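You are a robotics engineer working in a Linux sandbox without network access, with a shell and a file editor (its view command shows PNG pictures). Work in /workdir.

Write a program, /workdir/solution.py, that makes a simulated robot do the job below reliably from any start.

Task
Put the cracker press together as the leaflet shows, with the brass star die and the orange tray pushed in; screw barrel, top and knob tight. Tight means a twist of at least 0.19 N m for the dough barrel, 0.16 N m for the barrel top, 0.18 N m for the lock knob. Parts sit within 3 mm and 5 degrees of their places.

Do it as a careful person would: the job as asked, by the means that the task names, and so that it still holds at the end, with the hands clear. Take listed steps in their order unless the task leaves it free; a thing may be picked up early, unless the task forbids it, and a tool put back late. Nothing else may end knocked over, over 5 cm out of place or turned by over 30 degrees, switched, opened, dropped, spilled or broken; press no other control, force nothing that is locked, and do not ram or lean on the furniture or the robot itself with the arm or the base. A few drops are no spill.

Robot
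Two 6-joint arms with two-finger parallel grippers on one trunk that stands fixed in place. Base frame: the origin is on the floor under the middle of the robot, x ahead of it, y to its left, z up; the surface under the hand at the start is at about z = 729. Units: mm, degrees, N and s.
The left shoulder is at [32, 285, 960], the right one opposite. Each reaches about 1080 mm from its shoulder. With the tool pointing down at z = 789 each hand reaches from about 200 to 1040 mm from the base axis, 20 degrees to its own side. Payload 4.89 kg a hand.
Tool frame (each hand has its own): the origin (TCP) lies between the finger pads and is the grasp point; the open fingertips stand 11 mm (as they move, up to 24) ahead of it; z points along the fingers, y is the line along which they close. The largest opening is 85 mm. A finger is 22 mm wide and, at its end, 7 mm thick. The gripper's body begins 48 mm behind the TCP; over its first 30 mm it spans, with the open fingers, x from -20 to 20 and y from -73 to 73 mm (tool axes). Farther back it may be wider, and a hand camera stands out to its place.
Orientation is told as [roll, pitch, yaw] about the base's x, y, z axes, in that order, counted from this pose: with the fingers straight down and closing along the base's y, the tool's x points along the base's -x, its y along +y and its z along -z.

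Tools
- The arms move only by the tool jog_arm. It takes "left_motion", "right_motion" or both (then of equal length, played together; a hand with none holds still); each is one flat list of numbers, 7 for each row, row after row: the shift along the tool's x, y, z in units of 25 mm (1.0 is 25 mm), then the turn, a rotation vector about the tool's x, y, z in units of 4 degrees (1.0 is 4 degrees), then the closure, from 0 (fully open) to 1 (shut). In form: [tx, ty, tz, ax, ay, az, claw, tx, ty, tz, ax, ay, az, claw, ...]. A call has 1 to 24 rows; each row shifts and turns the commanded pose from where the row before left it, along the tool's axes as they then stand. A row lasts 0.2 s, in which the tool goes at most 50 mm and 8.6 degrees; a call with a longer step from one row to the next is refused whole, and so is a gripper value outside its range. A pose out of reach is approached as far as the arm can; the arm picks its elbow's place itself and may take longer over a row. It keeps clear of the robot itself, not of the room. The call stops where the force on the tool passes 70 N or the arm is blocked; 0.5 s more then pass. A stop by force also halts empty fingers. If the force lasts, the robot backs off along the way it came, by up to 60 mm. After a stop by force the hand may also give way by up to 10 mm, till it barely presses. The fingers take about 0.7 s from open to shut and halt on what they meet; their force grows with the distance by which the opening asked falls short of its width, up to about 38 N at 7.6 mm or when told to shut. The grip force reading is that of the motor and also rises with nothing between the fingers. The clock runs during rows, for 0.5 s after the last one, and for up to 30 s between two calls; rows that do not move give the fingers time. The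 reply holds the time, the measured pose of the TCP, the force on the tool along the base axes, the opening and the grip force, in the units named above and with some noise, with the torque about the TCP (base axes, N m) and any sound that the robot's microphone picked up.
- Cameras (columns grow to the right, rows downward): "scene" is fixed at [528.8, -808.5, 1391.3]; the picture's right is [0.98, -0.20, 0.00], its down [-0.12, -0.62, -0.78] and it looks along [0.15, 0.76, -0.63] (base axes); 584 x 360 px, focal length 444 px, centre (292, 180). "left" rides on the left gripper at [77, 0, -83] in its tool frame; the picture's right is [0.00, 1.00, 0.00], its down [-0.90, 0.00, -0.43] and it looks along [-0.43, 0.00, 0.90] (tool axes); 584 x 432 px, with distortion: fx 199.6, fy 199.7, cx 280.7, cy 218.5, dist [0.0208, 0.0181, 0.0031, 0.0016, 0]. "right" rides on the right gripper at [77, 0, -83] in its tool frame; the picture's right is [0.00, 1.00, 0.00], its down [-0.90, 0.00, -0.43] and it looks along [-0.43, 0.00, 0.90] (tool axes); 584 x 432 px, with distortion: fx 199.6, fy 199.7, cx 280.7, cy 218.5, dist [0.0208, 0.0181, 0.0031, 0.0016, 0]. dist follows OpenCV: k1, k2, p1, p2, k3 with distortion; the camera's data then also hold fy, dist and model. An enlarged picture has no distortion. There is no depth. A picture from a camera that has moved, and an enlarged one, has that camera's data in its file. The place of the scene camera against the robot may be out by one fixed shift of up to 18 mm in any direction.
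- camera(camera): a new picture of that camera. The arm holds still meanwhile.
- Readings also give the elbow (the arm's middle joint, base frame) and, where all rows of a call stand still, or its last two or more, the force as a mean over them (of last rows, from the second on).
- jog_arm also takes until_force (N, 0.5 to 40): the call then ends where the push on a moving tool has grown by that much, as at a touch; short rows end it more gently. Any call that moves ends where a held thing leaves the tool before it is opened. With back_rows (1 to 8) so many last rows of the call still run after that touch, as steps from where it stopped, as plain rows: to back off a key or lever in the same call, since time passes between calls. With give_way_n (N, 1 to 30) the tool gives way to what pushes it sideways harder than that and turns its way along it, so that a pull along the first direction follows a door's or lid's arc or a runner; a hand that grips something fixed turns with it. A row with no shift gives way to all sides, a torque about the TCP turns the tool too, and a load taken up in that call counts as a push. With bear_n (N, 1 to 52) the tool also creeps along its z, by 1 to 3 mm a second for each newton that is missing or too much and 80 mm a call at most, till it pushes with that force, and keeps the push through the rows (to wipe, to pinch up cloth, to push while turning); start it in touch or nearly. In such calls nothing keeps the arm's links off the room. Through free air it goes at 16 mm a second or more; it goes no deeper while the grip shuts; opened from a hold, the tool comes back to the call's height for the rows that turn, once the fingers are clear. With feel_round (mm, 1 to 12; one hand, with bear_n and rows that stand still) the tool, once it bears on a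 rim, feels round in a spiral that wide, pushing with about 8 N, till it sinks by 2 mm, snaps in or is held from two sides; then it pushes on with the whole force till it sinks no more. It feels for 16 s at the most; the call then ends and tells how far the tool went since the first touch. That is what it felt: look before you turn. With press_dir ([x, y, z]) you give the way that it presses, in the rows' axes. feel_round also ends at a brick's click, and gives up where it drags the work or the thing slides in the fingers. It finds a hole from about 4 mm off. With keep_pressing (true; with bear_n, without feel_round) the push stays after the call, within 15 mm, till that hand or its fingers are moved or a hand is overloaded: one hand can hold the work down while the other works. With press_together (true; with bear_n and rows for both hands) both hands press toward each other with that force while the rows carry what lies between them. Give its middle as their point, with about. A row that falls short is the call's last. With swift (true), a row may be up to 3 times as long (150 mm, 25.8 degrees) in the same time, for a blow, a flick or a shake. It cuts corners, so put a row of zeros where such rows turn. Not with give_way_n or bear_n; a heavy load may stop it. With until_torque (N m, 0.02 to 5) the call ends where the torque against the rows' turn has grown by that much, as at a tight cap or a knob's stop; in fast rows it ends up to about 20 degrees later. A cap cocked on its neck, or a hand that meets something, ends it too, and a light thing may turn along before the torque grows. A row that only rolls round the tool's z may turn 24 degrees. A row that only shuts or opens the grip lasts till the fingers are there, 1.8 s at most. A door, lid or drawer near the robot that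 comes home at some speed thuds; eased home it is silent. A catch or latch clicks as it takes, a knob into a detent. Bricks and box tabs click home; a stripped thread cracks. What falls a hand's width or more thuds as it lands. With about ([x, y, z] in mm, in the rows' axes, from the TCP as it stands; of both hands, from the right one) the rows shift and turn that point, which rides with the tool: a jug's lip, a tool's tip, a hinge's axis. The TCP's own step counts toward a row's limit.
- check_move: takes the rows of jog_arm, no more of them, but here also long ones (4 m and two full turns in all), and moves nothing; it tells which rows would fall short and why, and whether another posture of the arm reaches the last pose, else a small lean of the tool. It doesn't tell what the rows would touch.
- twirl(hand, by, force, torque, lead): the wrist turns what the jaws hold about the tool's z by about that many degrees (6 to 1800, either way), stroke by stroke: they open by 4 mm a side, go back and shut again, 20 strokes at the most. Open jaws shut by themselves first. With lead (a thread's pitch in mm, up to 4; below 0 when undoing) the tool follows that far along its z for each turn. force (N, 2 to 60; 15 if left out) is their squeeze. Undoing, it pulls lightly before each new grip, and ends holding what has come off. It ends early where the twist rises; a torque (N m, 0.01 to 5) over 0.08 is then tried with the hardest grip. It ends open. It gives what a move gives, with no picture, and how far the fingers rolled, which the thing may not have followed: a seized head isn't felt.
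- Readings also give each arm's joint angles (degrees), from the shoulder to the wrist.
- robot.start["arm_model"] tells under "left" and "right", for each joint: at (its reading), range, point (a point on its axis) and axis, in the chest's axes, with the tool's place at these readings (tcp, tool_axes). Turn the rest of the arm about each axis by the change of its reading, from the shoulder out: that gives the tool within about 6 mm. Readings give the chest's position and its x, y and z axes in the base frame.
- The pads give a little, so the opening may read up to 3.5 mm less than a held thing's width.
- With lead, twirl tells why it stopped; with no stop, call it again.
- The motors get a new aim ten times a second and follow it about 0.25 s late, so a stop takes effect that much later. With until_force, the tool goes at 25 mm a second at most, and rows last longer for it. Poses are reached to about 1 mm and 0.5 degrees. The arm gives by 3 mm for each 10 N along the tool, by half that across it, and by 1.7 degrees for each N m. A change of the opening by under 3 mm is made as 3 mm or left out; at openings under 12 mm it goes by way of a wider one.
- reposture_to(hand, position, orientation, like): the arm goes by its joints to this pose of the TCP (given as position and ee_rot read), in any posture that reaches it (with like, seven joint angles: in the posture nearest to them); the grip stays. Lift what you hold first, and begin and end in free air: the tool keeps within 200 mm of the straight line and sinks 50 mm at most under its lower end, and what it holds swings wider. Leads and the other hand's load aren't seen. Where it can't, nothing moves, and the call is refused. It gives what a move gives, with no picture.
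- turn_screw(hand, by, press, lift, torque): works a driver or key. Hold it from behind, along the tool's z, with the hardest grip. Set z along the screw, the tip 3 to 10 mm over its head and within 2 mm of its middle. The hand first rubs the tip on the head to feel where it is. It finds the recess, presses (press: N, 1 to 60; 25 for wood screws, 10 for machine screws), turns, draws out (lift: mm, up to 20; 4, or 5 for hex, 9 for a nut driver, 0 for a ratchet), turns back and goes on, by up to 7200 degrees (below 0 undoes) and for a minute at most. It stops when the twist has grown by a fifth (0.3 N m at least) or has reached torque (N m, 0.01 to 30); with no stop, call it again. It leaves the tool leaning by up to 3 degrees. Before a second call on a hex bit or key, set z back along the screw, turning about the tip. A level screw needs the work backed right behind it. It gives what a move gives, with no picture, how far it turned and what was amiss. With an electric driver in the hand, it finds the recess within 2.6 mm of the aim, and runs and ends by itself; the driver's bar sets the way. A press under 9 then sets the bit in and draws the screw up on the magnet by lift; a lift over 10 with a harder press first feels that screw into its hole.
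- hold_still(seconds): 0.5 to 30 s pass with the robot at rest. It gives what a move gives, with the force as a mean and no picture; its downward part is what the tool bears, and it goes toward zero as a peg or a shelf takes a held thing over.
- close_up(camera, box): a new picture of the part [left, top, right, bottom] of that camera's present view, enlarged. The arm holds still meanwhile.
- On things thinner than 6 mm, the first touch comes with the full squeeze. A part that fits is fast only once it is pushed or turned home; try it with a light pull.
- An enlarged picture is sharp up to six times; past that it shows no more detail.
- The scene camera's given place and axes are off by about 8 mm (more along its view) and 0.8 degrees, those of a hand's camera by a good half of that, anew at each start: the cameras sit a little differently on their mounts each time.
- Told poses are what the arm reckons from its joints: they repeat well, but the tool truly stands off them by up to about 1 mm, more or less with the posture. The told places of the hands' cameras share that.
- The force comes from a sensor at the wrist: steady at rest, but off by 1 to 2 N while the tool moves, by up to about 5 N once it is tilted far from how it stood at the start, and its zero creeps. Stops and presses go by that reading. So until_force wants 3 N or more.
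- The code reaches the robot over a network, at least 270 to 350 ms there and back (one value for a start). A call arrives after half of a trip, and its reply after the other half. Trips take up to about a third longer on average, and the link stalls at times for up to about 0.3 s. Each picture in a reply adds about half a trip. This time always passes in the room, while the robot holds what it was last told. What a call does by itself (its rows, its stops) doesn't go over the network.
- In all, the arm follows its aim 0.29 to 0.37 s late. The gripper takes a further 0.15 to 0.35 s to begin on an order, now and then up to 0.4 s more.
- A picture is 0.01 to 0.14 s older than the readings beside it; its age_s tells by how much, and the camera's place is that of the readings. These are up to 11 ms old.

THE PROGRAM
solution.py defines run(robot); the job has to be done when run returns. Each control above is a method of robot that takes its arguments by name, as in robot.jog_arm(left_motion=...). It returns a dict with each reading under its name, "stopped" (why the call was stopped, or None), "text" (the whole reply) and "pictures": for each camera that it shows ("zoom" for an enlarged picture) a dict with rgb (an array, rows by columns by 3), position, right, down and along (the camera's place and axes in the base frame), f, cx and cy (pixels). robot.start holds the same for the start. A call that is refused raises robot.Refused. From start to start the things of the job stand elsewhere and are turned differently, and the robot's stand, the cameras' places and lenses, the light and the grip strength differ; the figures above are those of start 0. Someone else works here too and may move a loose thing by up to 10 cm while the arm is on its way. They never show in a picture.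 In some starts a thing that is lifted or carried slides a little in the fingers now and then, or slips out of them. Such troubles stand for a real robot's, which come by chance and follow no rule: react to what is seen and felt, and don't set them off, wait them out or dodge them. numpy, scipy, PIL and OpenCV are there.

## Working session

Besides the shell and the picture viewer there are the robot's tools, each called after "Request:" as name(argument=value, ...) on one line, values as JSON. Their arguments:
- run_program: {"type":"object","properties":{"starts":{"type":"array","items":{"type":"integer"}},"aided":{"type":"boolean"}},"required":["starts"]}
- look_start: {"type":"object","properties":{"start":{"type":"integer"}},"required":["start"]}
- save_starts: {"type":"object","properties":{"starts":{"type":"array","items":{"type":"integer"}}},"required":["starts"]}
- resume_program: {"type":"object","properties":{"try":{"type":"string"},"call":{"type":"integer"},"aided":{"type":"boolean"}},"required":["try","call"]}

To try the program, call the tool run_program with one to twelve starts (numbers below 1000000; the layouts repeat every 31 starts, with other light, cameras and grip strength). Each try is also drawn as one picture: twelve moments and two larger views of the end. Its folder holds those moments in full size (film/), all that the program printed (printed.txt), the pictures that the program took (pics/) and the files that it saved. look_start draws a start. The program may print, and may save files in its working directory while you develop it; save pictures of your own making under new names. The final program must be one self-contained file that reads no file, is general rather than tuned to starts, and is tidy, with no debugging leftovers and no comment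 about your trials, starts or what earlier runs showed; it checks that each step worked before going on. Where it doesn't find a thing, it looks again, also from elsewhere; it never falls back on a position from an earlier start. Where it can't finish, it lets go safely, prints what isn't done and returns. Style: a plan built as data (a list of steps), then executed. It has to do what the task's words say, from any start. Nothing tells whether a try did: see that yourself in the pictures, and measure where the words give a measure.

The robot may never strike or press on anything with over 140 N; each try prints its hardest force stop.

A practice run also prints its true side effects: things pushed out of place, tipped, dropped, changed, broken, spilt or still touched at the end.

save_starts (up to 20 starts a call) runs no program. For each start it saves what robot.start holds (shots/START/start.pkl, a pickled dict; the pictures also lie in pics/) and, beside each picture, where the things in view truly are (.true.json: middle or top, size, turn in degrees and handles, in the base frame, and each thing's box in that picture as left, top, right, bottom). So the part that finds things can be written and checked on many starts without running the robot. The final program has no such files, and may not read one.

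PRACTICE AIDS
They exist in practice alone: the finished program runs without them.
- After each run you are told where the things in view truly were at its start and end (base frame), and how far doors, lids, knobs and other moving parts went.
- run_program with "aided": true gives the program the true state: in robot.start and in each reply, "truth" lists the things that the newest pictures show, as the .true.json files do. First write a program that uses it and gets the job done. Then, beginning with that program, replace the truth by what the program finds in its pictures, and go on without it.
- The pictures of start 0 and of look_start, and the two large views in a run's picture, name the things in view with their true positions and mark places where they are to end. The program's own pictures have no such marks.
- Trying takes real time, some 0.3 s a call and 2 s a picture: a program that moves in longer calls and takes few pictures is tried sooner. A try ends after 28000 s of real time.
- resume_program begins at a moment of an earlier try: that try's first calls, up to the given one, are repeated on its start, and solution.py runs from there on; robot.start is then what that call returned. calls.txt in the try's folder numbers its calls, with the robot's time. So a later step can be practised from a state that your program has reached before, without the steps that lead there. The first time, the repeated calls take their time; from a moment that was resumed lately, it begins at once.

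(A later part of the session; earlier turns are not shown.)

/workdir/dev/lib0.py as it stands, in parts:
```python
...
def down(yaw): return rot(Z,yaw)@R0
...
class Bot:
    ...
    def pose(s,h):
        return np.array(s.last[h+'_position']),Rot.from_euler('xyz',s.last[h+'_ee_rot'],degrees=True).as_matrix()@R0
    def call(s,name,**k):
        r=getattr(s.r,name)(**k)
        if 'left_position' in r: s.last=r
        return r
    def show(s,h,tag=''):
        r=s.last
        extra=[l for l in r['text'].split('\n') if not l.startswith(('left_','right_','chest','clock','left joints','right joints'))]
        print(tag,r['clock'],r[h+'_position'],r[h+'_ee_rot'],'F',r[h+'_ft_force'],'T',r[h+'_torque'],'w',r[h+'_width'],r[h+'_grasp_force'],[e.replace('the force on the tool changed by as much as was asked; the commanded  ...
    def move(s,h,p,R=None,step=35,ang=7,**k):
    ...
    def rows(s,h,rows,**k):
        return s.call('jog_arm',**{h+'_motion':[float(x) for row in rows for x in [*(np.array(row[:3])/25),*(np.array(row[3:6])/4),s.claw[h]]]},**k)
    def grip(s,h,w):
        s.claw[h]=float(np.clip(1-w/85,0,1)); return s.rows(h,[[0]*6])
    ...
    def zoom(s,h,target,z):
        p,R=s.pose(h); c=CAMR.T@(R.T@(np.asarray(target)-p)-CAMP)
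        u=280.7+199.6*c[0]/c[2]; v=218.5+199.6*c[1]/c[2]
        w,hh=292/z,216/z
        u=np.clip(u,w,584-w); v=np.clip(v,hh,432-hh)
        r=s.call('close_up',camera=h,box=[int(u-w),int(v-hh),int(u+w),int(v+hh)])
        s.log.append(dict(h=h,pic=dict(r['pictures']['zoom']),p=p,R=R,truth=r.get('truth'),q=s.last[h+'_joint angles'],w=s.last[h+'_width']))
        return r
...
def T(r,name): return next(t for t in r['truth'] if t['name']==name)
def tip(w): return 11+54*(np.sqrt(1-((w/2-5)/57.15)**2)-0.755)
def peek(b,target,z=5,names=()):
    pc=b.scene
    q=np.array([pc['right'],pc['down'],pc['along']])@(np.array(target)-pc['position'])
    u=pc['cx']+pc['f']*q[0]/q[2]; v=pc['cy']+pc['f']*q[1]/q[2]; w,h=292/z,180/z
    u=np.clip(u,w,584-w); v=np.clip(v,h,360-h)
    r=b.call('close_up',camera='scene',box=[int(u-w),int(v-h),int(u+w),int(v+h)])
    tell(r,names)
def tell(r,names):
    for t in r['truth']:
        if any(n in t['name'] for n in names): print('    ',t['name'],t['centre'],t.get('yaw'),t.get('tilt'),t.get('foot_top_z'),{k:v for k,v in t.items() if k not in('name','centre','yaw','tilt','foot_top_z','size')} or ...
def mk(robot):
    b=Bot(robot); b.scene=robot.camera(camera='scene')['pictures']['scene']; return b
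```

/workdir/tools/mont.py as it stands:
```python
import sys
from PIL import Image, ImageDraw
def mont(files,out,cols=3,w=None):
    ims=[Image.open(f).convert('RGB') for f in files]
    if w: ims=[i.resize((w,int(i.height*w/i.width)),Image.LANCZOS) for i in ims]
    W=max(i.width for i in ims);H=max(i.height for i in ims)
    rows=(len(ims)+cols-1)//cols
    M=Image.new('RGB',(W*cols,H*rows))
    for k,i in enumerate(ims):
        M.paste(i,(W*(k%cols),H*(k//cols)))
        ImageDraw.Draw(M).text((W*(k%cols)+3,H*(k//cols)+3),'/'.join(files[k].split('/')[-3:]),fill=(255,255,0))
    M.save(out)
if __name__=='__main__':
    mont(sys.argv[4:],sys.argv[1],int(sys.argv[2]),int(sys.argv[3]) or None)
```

View /workdir/tmp/a.png

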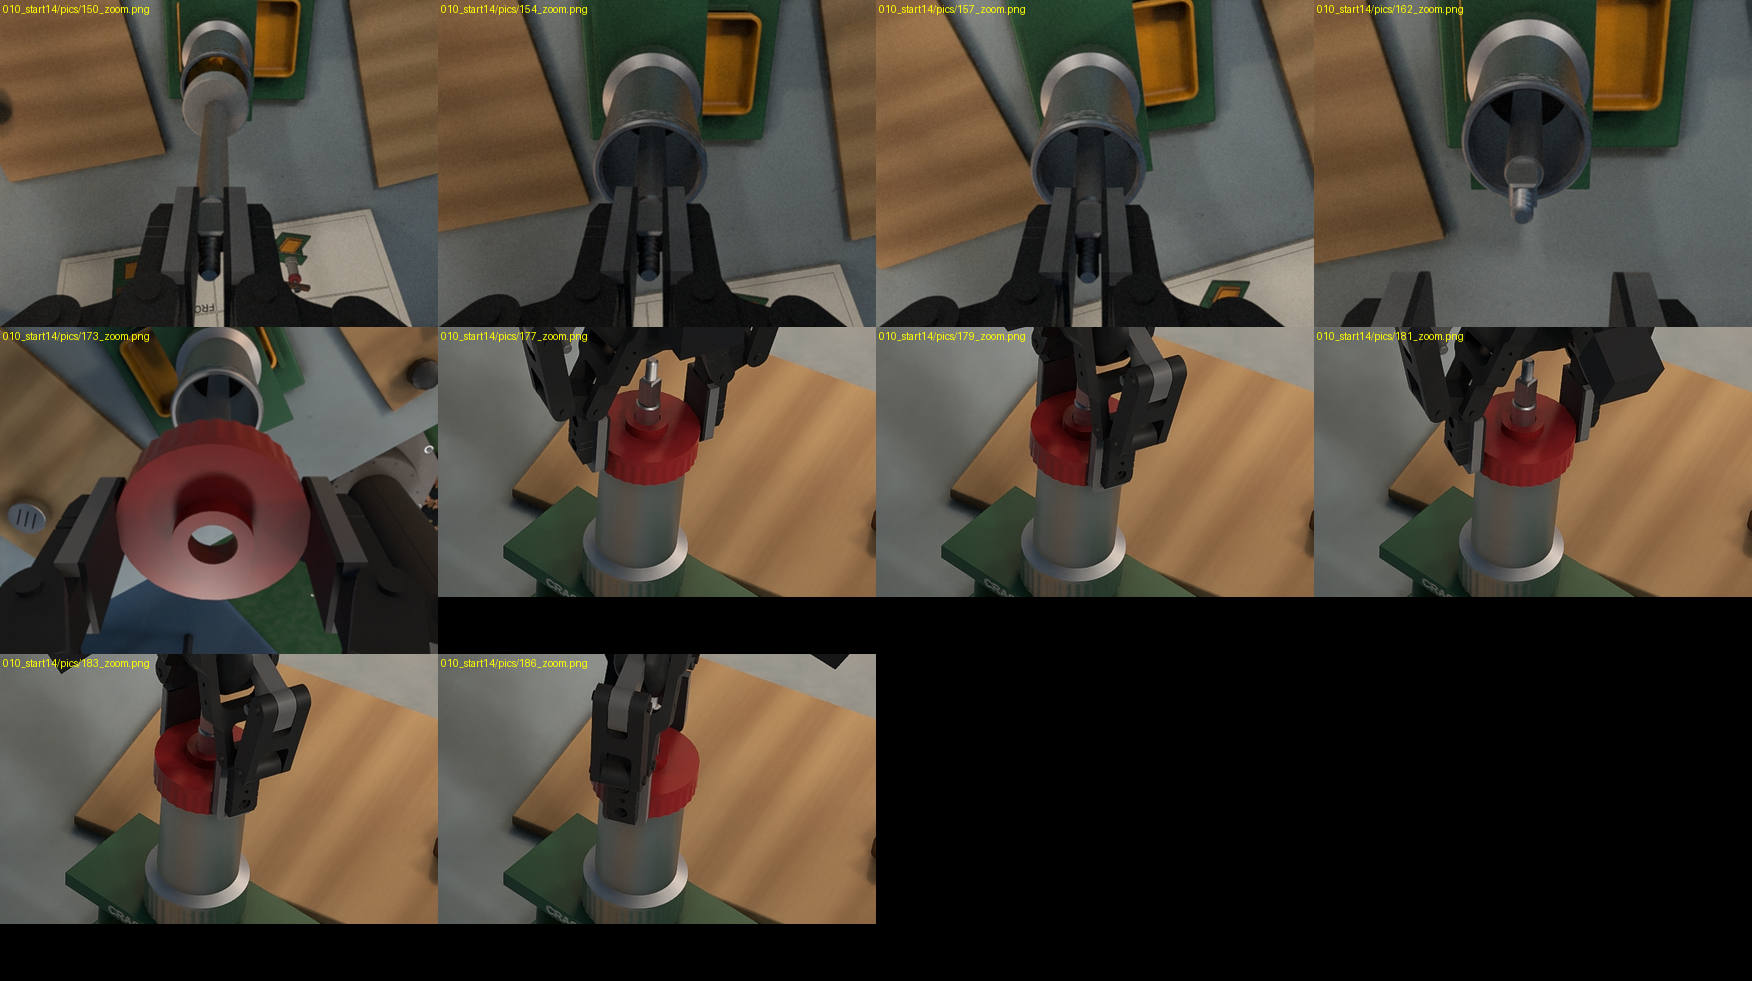

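```bash
cd /workdir; ls; ls runs dev src tools; cat dev/lib0.py; cat dev/e8.py
```

```text
dev
pics
runs
shots
solution.py
src
start0
tmp
tools
dev:
e1.py
e2.py
e3.py
e4.py
e5.py
e6.py
e7.py
e8.py
geofit.py
geofit2.py
geofit3.py
lib0.py

runs:
001_start0
003_start9
004_start14
005_start14
006_start7
007_start14
008_start14
009_start14
010_start14

src:
01_head.py
02_shapes.py

tools:
mont.py
tab.py
import time, pickle
import numpy as np, cv2
from scipy.spatial.transform import Rotation as Rot
R0=np.diag([-1.,1,-1])
def unit(v): v=np.asarray(v,float); return v/np.linalg.norm(v)
def rot(axis,deg): return Rot.from_rotvec(unit(axis)*np.radians(deg)).as_matrix()
X,Y,Z=np.eye(3)
def down(yaw): return rot(Z,yaw)@R0
CAMP=np.array([77.,0,-83]); CAMR=np.array([[0,1,0],[-.9026,0,-.4305],[-.4305,0,.9026]]).T
class Bot:
    def __init__(s,robot):
        s.r=robot; s.last=robot.start; s.claw={h:max(0,1-robot.start[h+'_width']/85) for h in('left','right')}; s.log=[]
    def pose(s,h):
        return np.array(s.last[h+'_position']),Rot.from_euler('xyz',s.last[h+'_ee_rot'],degrees=True).as_matrix()@R0
    def call(s,name,**k):
        r=getattr(s.r,name)(**k)
        if 'left_position' in r: s.last=r
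        return r
    def show(s,h,tag=''):
        r=s.last
        extra=[l for l in r['text'].split('\n') if not l.startswith(('left_','right_','chest','clock','left joints','right joints'))]
        print(tag,r['clock'],r[h+'_position'],r[h+'_ee_rot'],'F',r[h+'_ft_force'],'T',r[h+'_torque'],'w',r[h+'_width'],r[h+'_grasp_force'],[e.replace('the force on the tool changed by as much as was asked; the commanded pose now lies on the row'+chr(39)+'s line, as far along as the tool got','TOUCH') for e in extra] or '')
    def move(s,h,p,R=None,step=35,ang=7,**k):
        p0,Ra=s.pose(h); R=Ra if R is None else R
        rv=Rot.from_matrix(Ra.T@R).as_rotvec(degrees=True); d=np.asarray(p)-p0
        n=int(max(1,np.ceil(np.linalg.norm(d)/step),np.ceil(np.linalg.norm(rv)/ang)))
        rows=[];Rc=Ra
        for i in range(n):
            rows.append([*(Rc.T@d/n/25),*(rv/n/4),s.claw[h]]); Rc=Rc@Rot.from_rotvec(rv/n,degrees=True).as_matrix()
        for i in range(0,n,24):
            r=s.call('jog_arm',**{h+'_motion':[float(x) for row in rows[i:i+24] for x in row]},**k)
            if r['stopped']: break
        return r
    def rows(s,h,rows,**k):
        return s.call('jog_arm',**{h+'_motion':[float(x) for row in rows for x in [*(np.array(row[:3])/25),*(np.array(row[3:6])/4),s.claw[h]]]},**k)
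    def grip(s,h,w):
        s.claw[h]=float(np.clip(1-w/85,0,1)); return s.rows(h,[[0]*6])
    def viewpose(s,target,dist,R,off=12):
        a=np.radians(off); d=CAMR@np.array([0,-np.sin(a),np.cos(a)])
        return np.asarray(target)-R@(CAMP+d*dist)
    def zoom(s,h,target,z):
        p,R=s.pose(h); c=CAMR.T@(R.T@(np.asarray(target)-p)-CAMP)
        u=280.7+199.6*c[0]/c[2]; v=218.5+199.6*c[1]/c[2]
        w,hh=292/z,216/z
        u=np.clip(u,w,584-w); v=np.clip(v,hh,432-hh)
        r=s.call('close_up',camera=h,box=[int(u-w),int(v-hh),int(u+w),int(v+hh)])
        s.log.append(dict(h=h,pic=dict(r['pictures']['zoom']),p=p,R=R,truth=r.get('truth'),q=s.last[h+'_joint angles'],w=s.last[h+'_width']))
        return r
    def save(s): pickle.dump(s.log,open('log.pkl','wb'))
def T(r,name): return next(t for t in r['truth'] if t['name']==name)
def tip(w): return 11+54*(np.sqrt(1-((w/2-5)/57.15)**2)-0.755)
def peek(b,target,z=5,names=()):
    pc=b.scene
    q=np.array([pc['right'],pc['down'],pc['along']])@(np.array(target)-pc['position'])
    u=pc['cx']+pc['f']*q[0]/q[2]; v=pc['cy']+pc['f']*q[1]/q[2]; w,h=292/z,180/z
    u=np.clip(u,w,584-w); v=np.clip(v,h,360-h)
    r=b.call('close_up',camera='scene',box=[int(u-w),int(v-h),int(u+w),int(v+h)])
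    tell(r,names)
def tell(r,names):
    for t in r['truth']:
        if any(n in t['name'] for n in names): print('    ',t['name'],t['centre'],t.get('yaw'),t.get('tilt'),t.get('foot_top_z'),{k:v for k,v in t.items() if k not in('name','centre','yaw','tilt','foot_top_z','size')} or '')
def mk(robot):
    b=Bot(robot); b.scene=robot.camera(camera='scene')['pictures']['scene']; return b
def run(robot):
    b=mk(robot); h='right'; b.show(h)
    o=np.array([744.4,-34.3,735.6]); N=['dough','stand','plunger','barrel top']
    b.rows(h,[[0,0,-25,0,0,0]]*3); b.move(h,[600,-400,1000],down(0))
    h='left'; c=np.array([808.7,167.3,743.6]); g=np.array([0,0,105+24]); R=down(8)
    b.move(h,c+g+[0,0,120],R); b.grip(h,35); b.move(h,c+g+[0,0,40],R); b.move(h,c+g,R,until_force=5); b.grip(h,0); b.show(h,'plunger')
    b.move(h,c+g+[0,0,10],R,step=3);b.move(h,c+g+[0,0,190],R,step=15); b.call('hold_still',seconds=1); b.show(h); R=down(-14.5)
    b.move(h,o+g+[0,0,198],R,step=15); r=b.zoom(h,b.pose(h)[0]-[0,0,50],2.5); tell(r,N); b.show(h)
    b.move(h,o+g+[0,0,170],R,step=2,until_force=4); b.show(h)
    b.move(h,o+g+[0,0,90],R,step=4,until_force=4); b.show(h);print(b.pose(h)[0]-g-o); r=b.zoom(h,b.pose(h)[0]-[0,0,50],2.5); tell(r,N)
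    b.rows(h,[[0]*6]*12,bear_n=15); b.show(h);print(b.pose(h)[0]-g-o)
    b.rows(h,[[0,0,0,0,0,2]]*5,until_torque=.2); b.show(h); r=b.zoom(h,b.pose(h)[0]-[0,0,50],2.5); tell(r,N)
    b.move(h,b.pose(h)[0],R); b.show(h)
    b.grip(h,35); b.rows(h,[[0,0,-25,0,0,0]]*3); r=b.zoom(h,o+[0,0,200],4); tell(r,N); b.move(h,[450,450,1050],down(0))
    h='right'; c=np.array([758,-322.4,743.6]); g=np.array([0,0,2.5+tip(54)]); R=down(140)
    b.move(h,c+g+[0,0,120],R); b.grip(h,75); b.move(h,c+g+[0,0,30],R); b.move(h,c+g,R,until_force=5); b.grip(h,0); b.show(h,'top')
    b.move(h,c+g+[0,0,10],R,step=3);b.move(h,c+g+[0,0,240],R,step=15); b.move(h,o+g+[0,0,248],R,step=15); r=b.zoom(h,b.pose(h)[0]-[0,0,30],2.5); tell(r,N); b.show(h)
    b.move(h,o+g+[0,0,160],R,step=3,until_force=4); b.show(h);print(b.pose(h)[0]-g-o); peek(b,o+[0,0,180],5,N)
    for i in range(3):
        b.rows(h,[[0,0,0,0,0,15]]*6,bear_n=4,until_torque=0.2); b.show(h); peek(b,o+[0,0,180],5,N)
    r=b.call('twirl',hand=h,by=900,force=30,torque=0.25,lead=2); b.show(h); peek(b,o+[0,0,180],5,N)
```

```bash
cd /workdir; cat src/01_head.py src/02_shapes.py; cat dev/geofit.py
```

```text
"""Assemble the cracker press as its leaflet shows."""
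import itertools

import cv2
import numpy as np
from scipy import ndimage
from scipy.spatial.transform import Rotation

# ---------------------------------------------------------------- geometry
# A pose is a 4 x 4 matrix; lengths are mm and angles degrees.

X, Y, Z = np.eye(3)


def unit(v):
    v = np.asarray(v, float)
    return v / np.maximum(np.linalg.norm(v, axis=-1, keepdims=True), 1e-9)


def length(v):
    return float(np.linalg.norm(v))


def wrap(angle, period=360.0):
    return (angle + period / 2) % period - period / 2


def shift(x, y=None, z=None):
    pose = np.eye(4)
    pose[:3, 3] = x if y is None else (x, y, z)
    return pose


def turn(axis, angle, about=(0, 0, 0)):
    x, y, z = unit(axis)
    cross = np.array([[0, -z, y], [z, 0, -x], [-y, x, 0]])
    a = np.radians(angle)
    pose = np.eye(4)
    pose[:3, :3] += np.sin(a) * cross + (1 - np.cos(a)) * cross @ cross
    pose[:3, 3] = about - pose[:3, :3] @ about
    return pose


def inverse(pose):
    back = np.eye(4)
    back[:3, :3] = pose[:3, :3].T
    back[:3, 3] = -pose[:3, 3] @ pose[:3, :3]
    return back


def carry(pose, points):
    return np.asarray(points, float) @ pose[:3, :3].T + pose[:3, 3]


def place(pose):
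    return pose[:3, 3].copy()


def rotation_vector(pose):
    return Rotation.from_matrix(pose[:3, :3]).as_rotvec(degrees=True)


def angle_between(a, b):
    return float(np.degrees(np.arccos(np.clip(unit(a) @ unit(b), -1, 1))))


def heading(v):
    return float(np.degrees(np.arctan2(v[1], v[0])))


def tilt(pose):
    return angle_between(pose[:3, 2], Z)


def swing(a, b, about=(0, 0, 0)):
    """The shortest turn that takes the direction a to the direction b."""
    axis = np.cross(a, b)
    if length(axis) < 1e-6:
        axis = np.cross(a, (0.6, 0.8, 0.01))
    return turn(axis, angle_between(a, b), about)


def nudge(step, about=(0, 0, 0)):
    """The motion of six numbers: a shift and a rotation vector."""
    return shift(step[:3]) @ turn(step[3:], length(step[3:]), about)


def pointing_down(point, yaw=0.0):
    return shift(point) @ turn(Z, yaw) @ turn(Y, 180)


# ------------------------------------------------------------------ shapes


def outline(half_x, half_y, corner, centre=(0, 0)):
    """A rectangle with rounded corners, anticlockwise; a circle if all three sizes are equal."""
    if corner >= max(half_x, half_y):
        a = np.radians(np.arange(0, 360, 7.5))
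        return corner * np.c_[np.cos(a), np.sin(a)] + centre
    points = []
    for k, (sx, sy) in enumerate([(1, 1), (-1, 1), (-1, -1), (1, -1)]):
        for a in np.radians(90 * k + (np.linspace(0, 90, 5) if corner > 0 else np.zeros(1))):
            points.append((sx * (half_x - corner) + corner * np.cos(a),
                           sy * (half_y - corner) + corner * np.sin(a)))
    return np.array(points) + centre


def level(points, z):
    return np.c_[points, np.full(len(points), float(z))]


def circle(radius, z, centre=(0, 0)):
    return level(outline(radius, radius, radius, centre), z)


def lathe(*profile, centre=(0, 0)):
    """A convex solid of revolution, as a stack of loops, from (radius, z) pairs."""
    return np.array([circle(r, z, centre) for r, z in profile])


def block(half_x, half_y, low, high, corner=0.0, ease=0.0, centre=(0, 0)):
    """A box, as a stack of loops; ease rounds its top and bottom edges."""
    levels = [(0, low), (0, high)]
    if ease:
        arc = [(ease * (1 - np.sin(a)), ease * (1 - np.cos(a))) for a in np.radians([0, 30, 60, 90])]
        levels = [(d, low + z) for d, z in arc] + [(d, high - z) for d, z in arc[::-1]]
    return np.array([level(outline(half_x - d, half_y - d, corner - d, centre), z) for d, z in levels])


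class Shape:
    """Convex solids and marks on their upper faces, sampled along every edge that a camera may see."""

    def __init__(self, solids, marks=(), spacing=2.5):
        self.solids = solids
        self.planes = []
        edges = []
        for loops in solids:
            ahead = np.roll(loops, -1, axis=1)
            sides = unit(np.cross(ahead[:-1] - loops[:-1], loops[1:] - loops[:-1]))
            cap = np.tile(Z, (1, loops.shape[1], 1))
            faces = np.concatenate([-cap, sides, cap])
            edges.append(np.stack([loops, ahead, faces[:-1], faces[1:]], 2).reshape(-1, 4, 3))
            edges.append(np.stack([loops[:-1], loops[1:], sides, np.roll(sides, 1, 1)], 2).reshape(-1, 4, 3))
            normals = np.vstack([sides.reshape(-1, 3), -Z, Z])
            through = np.vstack([loops[:-1].reshape(-1, 3), loops[0, 0], loops[-1, 0]])
            self.planes.append((normals, (normals * through).sum(1)))
        for loop in marks:
            up = np.tile(Z, (len(loop), 1))
            edges.append(np.stack([loop, np.roll(loop, -1, 0), up, up], 1))
        start, end, left, right = np.concatenate(edges).transpose(1, 0, 2)
        size = np.linalg.norm(end - start, axis=1)
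        count = np.ceil(size / spacing).astype(int)
        edge = np.repeat(np.arange(len(size)), count)
        along = np.concatenate([(np.arange(n) + 0.5) / n for n in count])
        self.points = start[edge] + along[:, None] * (end - start)[edge]
        self.tangents = unit(end - start)[edge]
        self.left, self.right = left[edge], right[edge]
        self.sharp = (self.left * self.right).sum(1) < 0.75
        self.share = (size / count)[edge] / spacing
        self.corners = np.vstack([s.reshape(-1, 3) for s in solids])
        self.middle = (self.corners.min(0) + self.corners.max(0)) / 2
        self.radius = np.linalg.norm(self.corners - self.middle, axis=1).max()
        self.height = self.corners[:, 2].max()

    def crossed(self, points, rays, margin):
        """Which stretches from points to points + rays pass through a solid grown by margin."""
        hit = np.zeros(len(points), bool)
        for normals, offsets in self.planes:
            gap = offsets + margin - points @ normals.T
            rate = rays @ normals.T
            rate[np.abs(rate) < 1e-9] = 1e-9
            t = gap / rate
            hit |= np.where(rate < 0, t, 0).max(1) < np.where(rate > 0, t, 1).min(1)
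        return hit

    def seen_from(self, eye):
        """Indices of the edge samples in sight, and their outward directions (zero off the silhouette)."""
        rays = eye - self.points
        a, b = (rays * self.left).sum(1) > 0, (rays * self.right).sum(1) > 0
        index = np.flatnonzero((a != b) | (self.sharp & a))
        index = index[~self.crossed(self.points[index], rays[index], -0.15)]
        out = unit(np.cross(self.tangents[index], rays[index]))
        out *= np.sign((out * (self.left + self.right)[index]).sum(1))[:, None]
        backed = self.crossed(self.points[index] + 0.6 * out - rays[index], 2 * rays[index], 0)
        return index, out * (~backed & (a != b)[index])[:, None]

import sys,pickle
for f in ('01_head','02_shapes'): exec(open(f'/workdir/src/{f}.py').read())
class V:
    def __init__(s,e):
        p=e['pic']; s.rgb=np.asarray(p['rgb']); s.f,s.cx,s.cy=p['f'],p['cx'],p['cy']; s.h=e['h']
        s.told=np.eye(4); s.told[:3,:3]=Rotation.from_matrix(np.array([p['right'],p['down'],p['along']]).T).as_matrix(); s.told[:3,3]=p['position']
        L=np.log(cv2.GaussianBlur(s.rgb.astype(np.float32),(0,0),0.9)+12)
        s.F=np.dstack([L.mean(2),1.5*(L[...,0]-L[...,1]),1.2*(L[...,2]-L[...,1])]).astype(np.float32)
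    def cam(s,c): return s.told@nudge(c[s.h])
    def proj(s,P,c):
        q=carry(inverse(s.cam(c)),P); return q[:,:2]/q[:,2:]*s.f+[s.cx-.5,s.cy-.5]
def measure(v,uv,n,k):
    t=np.arange(-k-1,k+2.); tt=np.c_[-n[:,1],n[:,0]]
    pr=0
    for o in (-1.5,0,1.5):
        g=(uv+o*tt)[:,None]+t[None,:,None]*n[:,None]
        pr=pr+cv2.remap(v.F,g[...,0].astype(np.float32),g[...,1].astype(np.float32),cv2.INTER_LINEAR,borderMode=cv2.BORDER_REPLICATE)/3
    G=np.linalg.norm(np.diff(pr,axis=1),axis=2); tm=(t[1:]+t[:-1])/2
    pk=np.zeros_like(G,bool); pk[:,1:-1]=(G[:,1:-1]>=G[:,2:])&(G[:,1:-1]>=G[:,:-2])
    S=np.sqrt(G)*pk*np.exp(-(tm/k)**2)
    j=np.clip(S.argmax(1),1,G.shape[1]-2); i=np.arange(len(j))
    a,b,c=G[i,j-1],G[i,j],G[i,j+1]
    d=tm[j]+np.clip(0.5*(a-c)/np.minimum(a-2*b+c,-1e-6),-.5,.5)
    return d,b*pk[i,j]
def fit(make,par,free,pose,views,cal,dof,calfree=(),ks=(16,12,8,8,5,5,3,3,3,2,2)):
    par=dict(par)
    for k in ks:
        sh=make(par); ds=[]
        for n in free:
            for e in (1e-3,-1e-3):
                s2=make({**par,n:par[n]+e})
                if len(s2.points)==len(sh.points): break
            ds.append((s2.points-sh.points)/e if len(s2.points)==len(sh.points) else 0*sh.points)
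        mid=carry(pose,sh.middle); Js=[];rs=[];ws=[]
        for v in views:
            idx,out=sh.seen_from(carry(inverse(pose),place(v.cam(cal))))
            P=carry(pose,sh.points[idx]); uv=v.proj(P,cal)
            ok=(uv[:,0]>3)&(uv[:,0]<v.rgb.shape[1]-4)&(uv[:,1]>3)&(uv[:,1]<v.rgb.shape[0]-4)
            idx,P,uv=idx[ok],P[ok],uv[ok]
            if not len(idx): continue
            t=v.proj(P+sh.tangents[idx]@pose[:3,:3].T*.1,cal)-uv; n=unit(np.c_[-t[:,1],t[:,0]])
            d,g=measure(v,uv,n,k)
            cols=[v.proj(carry(nudge(np.eye(6)[i]*1e-3,mid),P),cal) for i in dof]
            cols+=[v.proj(P,{**cal,h:cal[h]+np.eye(6)[i]*1e-3}) for h in calfree for i in range(6)]
            cols+=[v.proj(P+1e-3*D[idx]@pose[:3,:3].T,cal) for D in ds]
            Js.append(np.array([((c-uv)*n).sum(1)/1e-3 for c in cols]).T); rs.append(d); ws.append(sh.share[idx]*np.clip(g/0.04,0,1)**2)
        J=np.vstack(Js);r=np.concatenate(rs);w=np.concatenate(ws); x=np.zeros(J.shape[1])
        for sc in (k,k/2,k/3,k/4,k/4):
            ww=w/(1+((r-J@x)/max(sc,.7))**2)
            x=np.linalg.solve(J.T@(J*ww[:,None])+np.eye(len(x))*2,J.T@(ww*r))
        st=np.zeros(6); st[list(dof)]=x[:len(dof)]; pose=nudge(st,mid)@pose; o=len(dof)
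        for h in calfree: cal[h]=cal[h]+x[o:o+6]; o+=6
        for n,dx in zip(free,x[o:]): par[n]+=dx
    print('rms',np.sqrt((ww*r*r).sum()/ww.sum()).round(2),{k:round(float(v),2) for k,v in par.items()},carry(pose,sh.middle).round(2),round(heading(pose[:3,0]),2),round(tilt(pose),2),{h:cal[h].round(2) for h in calfree})
    return par,pose
def draw(sh,pose,views,cal,out,cols=3):
    ims=[]
    for v in views:
        im=v.rgb.copy(); im=np.clip(im*1.4,0,255).astype(np.uint8)
        idx,o=sh.seen_from(carry(inverse(pose),place(v.cam(cal))))
        for u,oo in zip(v.proj(carry(pose,sh.points[idx]),cal),o):
            if np.abs(u).max()<2000: cv2.circle(im,tuple(int(x) for x in u*16),10,(255,255,0) if oo.any() else (0,255,255),-1,cv2.LINE_AA,4)
        c=np.zeros((440,590,3),np.uint8); c[:min(440,im.shape[0]),:min(590,im.shape[1])]=im[:440,:590]; ims.append(c)
    if out is None: return ims
    grid(ims,out,cols)
def grid(ims,out,cols=3):
    while len(ims)%cols: ims.append(ims[0]*0)
    cv2.imwrite(out,np.vstack([np.hstack(ims[i:i+cols]) for i in range(0,len(ims),cols)])[...,::-1])
def stand(p):
    return Shape([block(70,75,0,p['bz'],3.01,3,centre=(0,p['by'])),block(p['bx'],p['bw'],p['b0'],p['b1']),lathe((p['rr'],p['b1']),(p['rr'],p['rt'])),
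      *[lathe((p['pr'],p['bz']),(p['pr'],p['b0']),centre=(s*p['px'],0)) for s in(1,-1)],
      *[block(p['lw'],p['ll'],p['bz'],p['lz'],centre=(s*p['lx'],p['ly'])) for s in(1,-1)],block(p['sx'],p['sw'],p['bz'],p['sz'],centre=(0,p['sy']))],[circle(p['ri'],p['riz'])])
SP=dict(bz=10,by=-15,bx=70.1,bw=30.1,b0=70.2,b1=80.1,rr=23,rt=92,pr=9,px=58,lw=2,ll=50.1,lz=15.1,lx=41,ly=-12,sx=44,sw=2.4,sz=19,sy=42,ri=17,riz=89)
if __name__=='__main__':
    log=pickle.load(open('/workdir/runs/004_start14/log.pkl','rb'))
    vs=[V(e) for e in log if e['name']=='press stand']
    cal={'left':np.zeros(6),'right':np.zeros(6)}
    pose=shift(749,-15,736)@turn(Z,165)@shift(0,15,0)
    par,pose=fit(stand,SP,['by','bw','b1','rr'],pose,vs,cal,(0,1,2,5),('left','right'),ks=(24,20,16,12,8))
    par,pose=fit(stand,par,list(SP),pose,vs,cal,(0,1,2,5),('left','right'),ks=(8,6,5,4,4,3,3,3))
    draw(stand(par),pose,vs[:8]+vs[-1:],cal,'/workdir/tmp/a.png')
    pickle.dump(cal,open('/workdir/tmp/cal14.pkl','wb'))
```

```bash
cd /workdir; ls runs/010_start14 runs/010_start14/film; tail -5 runs/010_start14/calls.txt; ls pics; ls shots/0 shots/0/pics; python3 tools/mont.py tmp/a.png 3 0 start0/pics/000_scene.png start0/pics/000_left.png start0/pics/000_right.png
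```

```text
runs/010_start14:
calls.txt
film
film.png
pics
printed.txt
solution.py

runs/010_start14/film:
00_147s.png
01_156s.png
02_184s.png
03_203s.png
04_231s.png
05_246s.png
06_261s.png
07_278s.png
08_294s.png
09_310s.png
10_389s.png
11_390s.png
144 337.1 s close_up
145 339.6 s jog_arm
146 339.9 s close_up
147 389.3 s twirl
148 389.6 s close_up
shots/0:
pics
start.pkl

shots/0/pics:
000_left.json
000_left.png
000_left.true.json
000_right.json
000_right.png
000_right.true.json
000_scene.json
000_scene.png
000_scene.true.json
```

View /workdir/tmp/a.png

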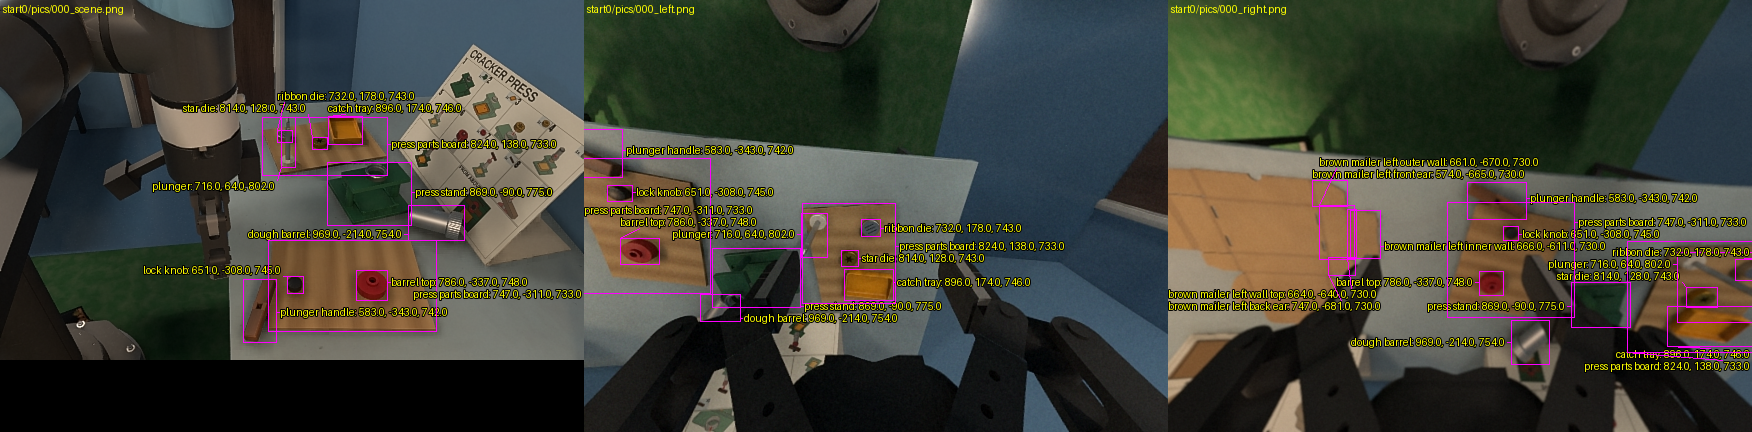

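```bash
cd /workdir; cat > dev/e9.py <<'EOF'
def run(robot):
    b=mk(robot); h='right'; b.call('hold_still',seconds=.5); b.show(h)
    o=np.array([744.4,-34.3,735.6]); N=['knob','stand','plunger']
    b.rows(h,[[0,0,-25,0,0,0]]*4)
    r=b.zoom(h,o+[0,0,200],4); tell(r,N); yaw=(T(r,'plunger')['yaw']+45)%90-45
    c=np.array([624,-248.9,743.6]); g=np.array([0,0,3+tip(24)]); R=down(70.4)
    b.move(h,c+g+[0,0,250],R); b.grip(h,45); b.move(h,c+g+[0,0,30],R); b.move(h,c+g,R,until_force=5); b.grip(h,0); b.show(h,'handle')
    b.move(h,c+g+[0,0,10],R,step=3);b.move(h,c+g+[0,0,240],R,step=15); R=down(yaw); b.move(h,o+g+[0,0,245],R,step=15); b.call('hold_still',seconds=.5); r=b.zoom(h,b.pose(h)[0]-[0,0,30],2.5); tell(r,N); b.show(h)
    b.move(h,o+g+[0,0,195],R,step=2,until_force=4); b.show(h);print(b.pose(h)[0]-g-o); peek(b,o+[0,0,200],5,N)
    b.rows(h,[[0]*6]*6,bear_n=8); b.show(h);print(b.pose(h)[0]-g-o)
    if (b.pose(h)[0]-g-o)[2]>210:
        b.rows(h,[[0]*6]*6,bear_n=8,feel_round=3); b.show(h);print(b.pose(h)[0]-g-o)
    r=b.zoom(h,b.pose(h)[0]-[0,0,30],2.5); tell(r,N)
    b.grip(h,45); b.rows(h,[[0,0,-25,0,0,0]]*3); r=b.zoom(h,o+[0,0,220],4); tell(r,N)
    c=np.array([604.2,-156.1,743.6]); g=np.array([0,0,3+tip(27)]); R=down(140)
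    b.move(h,c+g+[0,0,270],R); b.move(h,c+g+[0,0,30],R); b.move(h,c+g,R,until_force=5); b.grip(h,0); b.show(h,'knob')
    b.move(h,c+g+[0,0,10],R,step=3);b.move(h,c+g+[0,0,240],R,step=15); b.move(h,o+g+[0,0,248],R,step=15); b.call('hold_still',seconds=.5); r=b.zoom(h,b.pose(h)[0]-[0,0,30],2.5); tell(r,N); b.show(h)
    b.move(h,o+g+[0,0,215],R,step=2,until_force=4); b.show(h);print(b.pose(h)[0]-g-o); peek(b,o+[0,0,200],5,N)
    for i in range(3):
        b.rows(h,[[0,0,0,0,0,15]]*6,bear_n=4,until_torque=0.2); b.show(h); r=b.zoom(h,b.pose(h)[0]-[0,0,30],2.5); tell(r,N)
EOF
cat dev/lib0.py dev/e9.py > solution.py
```

```text
(no output)
```

Request:
resume_program(try="010_start14", call=147, aided=true)

```text
start 14: the program ran to its end; ended at 478 s after 39 calls; force stops 0; side effects: press knob is still touched; picture: runs/011_start14/film.png
truly, at the start (base frame, mm): press stand middle [749.0, -15.0, 782.0], turned 165.0 degrees; catch tray middle [912.0, 297.0, 753.0], turned -103.0 degrees; star die middle [750.0, 109.0, 750.0], turned 4.0 degrees; plunger middle [809.0, 168.0, 809.0], turned -87.0 degrees; plunger handle middle [623.0, -249.0, 752.0], turned -110.0 degrees; dough barrel middle [847.0, -308.0, 765.0], turned 99.0 degrees; barrel top middle [758.0, -322.0, 755.0], turned 132.0 degrees; lock knob middle [604.0, -156.0, 752.0], turned -140.0 degrees; brown mailer left inner wall middle [659.0, -537.0, 737.0], turned to 0.0 degrees (shut 90.0, open 0.0); brown mailer left wall top middle [656.0, -566.0, 737.0], turned to 0.0 degrees (shut 90.0, open 0.0); press parts board middle [720.0, -222.0, 740.0], turned -92.0 degrees; ribbon die middle [736.0, 244.0, 750.0], turned -62.0 degrees; brown mailer left outer wall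 middle [652.0, -596.0, 737.0], turned to 0.0 degrees (shut 90.0, open 0.0); brown mailer left front ear middle [566.0, -590.0, 737.0], turned to -0.0 degrees (shut 90.0, open 0.0); brown mailer left back ear middle [738.0, -608.0, 737.0], turned to 0.0 degrees (shut 90.0, open 0.0); press parts board middle [829.0, 204.0, 740.0], turned -87.0 degrees
truly, at the end (base frame, mm): press stand middle [749.0, -15.0, 782.0], turned 165.0 degrees; catch tray middle [750.0, -16.0, 757.0], turned 165.0 degrees; plunger middle [744.0, -34.0, 902.0], turned -151.0 degrees; plunger handle middle [618.0, -246.0, 752.0], turned -104.0 degrees; dough barrel middle [744.0, -34.0, 867.0], turned -28.0 degrees; barrel top middle [744.0, -34.0, 916.0], turned 129.0 degrees; lock knob middle [744.0, -34.0, 970.0], turned -52.0 degrees; press parts board middle [720.0, -222.0, 740.0], turned -92.0 degrees; press parts board middle [829.0, 204.0, 740.0], turned -87.0 degrees; ribbon die middle [736.0, 244.0, 750.0], turned -62.0 degrees; press leaflet middle [1093.0, -114.0, 868.0], turned -92.0 degrees
truly, parts that move: brown mailer left inner wall turns from 90 (shut) to 0 (open) degrees: 0 at the start, 0 to 0 on the way, 0 at the end; brown mailer left wall top turns from 90 (shut) to 0 (open) degrees: 0 at the start, 0 to 0 on the way, 0 at the end; brown mailer left outer wall turns from 90 (shut) to 0 (open) degrees: 0 at the start, 0 to 0 on the way, 0 at the end; brown mailer left front ear turns from 90 (shut) to 0 (open) degrees: -0 at the start, -0 to -0 on the way, -0 at the end; brown mailer left back ear turns from 90 (shut) to 0 (open) degrees: 0 at the start, 0 to 0 on the way, 0 at the end; brown mailer front wall turns from 90 (shut) to 0 (open) degrees: 0 at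 the start, 0 to 0 on the way, 0 at the end; brown mailer left lid wing turns from 90 (shut) to 0 (open) degrees: 0 at the start, 0 to 0 on the way, 0 at the end; brown mailer back wall turns from 90 (shut) to 0 (open) degrees: -0 at the start, -0 to -0 on the way, -0 at the end
1.3        228.77659824]
     press stand [749.0, -15.0, 782.0] 165.0 0 [736.0, 828.0] 
     plunger [745.0, -34.0, 902.0] -106.0 0 [837.0, 968.0] 
     plunger handle [618.0, -246.0, 752.0] -104.0 0 [744.0, 760.0] 
     lock knob [604.0, -156.0, 752.0] -140.0 0 [744.0, 761.0] 
     press stand [749.0, -15.0, 782.0] 165.0 0 [736.0, 828.0] 
     plunger [745.0, -35.0, 902.0] -106.0 0 [837.0, 968.0] 
     plunger handle [618.0, -246.0, 752.0] -104.0 0 [744.0, 760.0] 
     lock knob [604.0, -156.0, 752.0] -140.0 0 [744.0, 761.0] 
knob 454.1 [603.9, -155.8, 769.8] [-0.2, -0.2, 140.2] F [-0.4, 0.3, 1.1] T [-0.07, -0.03, 0.01] w 27.6 24.0 
     press stand [749.0, -15.0, 782.0] 165.0 0 [736.0, 828.0] 
     plunger [745.0, -35.0, 902.0] -106.0 0 [837.0, 968.0] 
     plunger handle [618.0, -246.0, 752.0] -104.0 0 [744.0, 760.0] 
     lock knob [744.0, -35.0, 994.0] -141.0 1 [985.0, 1002.0] 
 464.9 [744.4, -34.9, 1011.3] [-0.5, 0.1, 140.2] F [-0.8, 0.1, -0.1] T [-0.01, -0.12, -0.02] w 27.6 23.9 
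 469.2 [744.7, -35.0, 988.5] [0.0, -0.1, 140.2] F [0.2, 0.0, 1.3] T [0.0, 0.01, 0.0] w 27.6 23.8 ['stopped in row 15 (right hand): TOUCH']
[  0.3         -0.7        226.27060795]
     press stand [749.0, -15.0, 782.0] 165.0 0 [736.0, 828.0] 
     plunger [745.0, -35.0, 902.0] -106.0 0 [837.0, 968.0] 
     plunger handle [618.0, -246.0, 752.0] -104.0 0 [744.0, 760.0] 
     lock knob [745.0, -35.0, 971.0] -141.0 0 [963.0, 980.0] 
 471.8 [745.0, -34.9, 988.3] [-0.1, 0.1, 49.9] F [-0.8, -0.3, 4.4] T [0.02, -0.08, 0.04] w 27.6 23.4 
     press stand [749.0, -15.0, 782.0] 165.0 0 [736.0, 828.0] 
     plunger [744.0, -35.0, 902.0] -123.0 0 [837.0, 968.0] 
     plunger handle [618.0, -246.0, 752.0] -104.0 0 [744.0, 760.0] 
     lock knob [744.0, -35.0, 971.0] 129.0 0 [962.0, 979.0] 
 474.4 [745.0, -35.0, 988.1] [-0.1, 0.0, -40.2] F [-1.3, -0.1, 4.3] T [-0.06, -0.08, 0.01] w 27.2 24.0 
     press stand [749.0, -15.0, 782.0] 165.0 0 [736.0, 828.0] 
     plunger [744.0, -34.0, 902.0] -130.0 0 [837.0, 968.0] 
     plunger handle [618.0, -246.0, 752.0] -104.0 0 [744.0, 760.0] 
     lock knob [744.0, -34.0, 971.0] 38.0 0 [962.0, 979.0] 
 477.1 [744.5, -34.6, 987.9] [-0.1, 0.0, -130.2] F [-0.9, -0.2, 4.4] T [0.02, -0.04, 0.04] w 27.2 24.0 
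     press stand [749.0, -15.0, 782.0] 165.0 0 [736.0, 828.0] 
     plunger [744.0, -34.0, 902.0] -151.0 0 [837.0, 968.0] 
     plunger handle [618.0, -246.0, 752.0] -104.0 0 [744.0, 760.0] 
     lock knob [744.0, -34.0, 970.0] -52.0 0 [962.0, 979.0]
```

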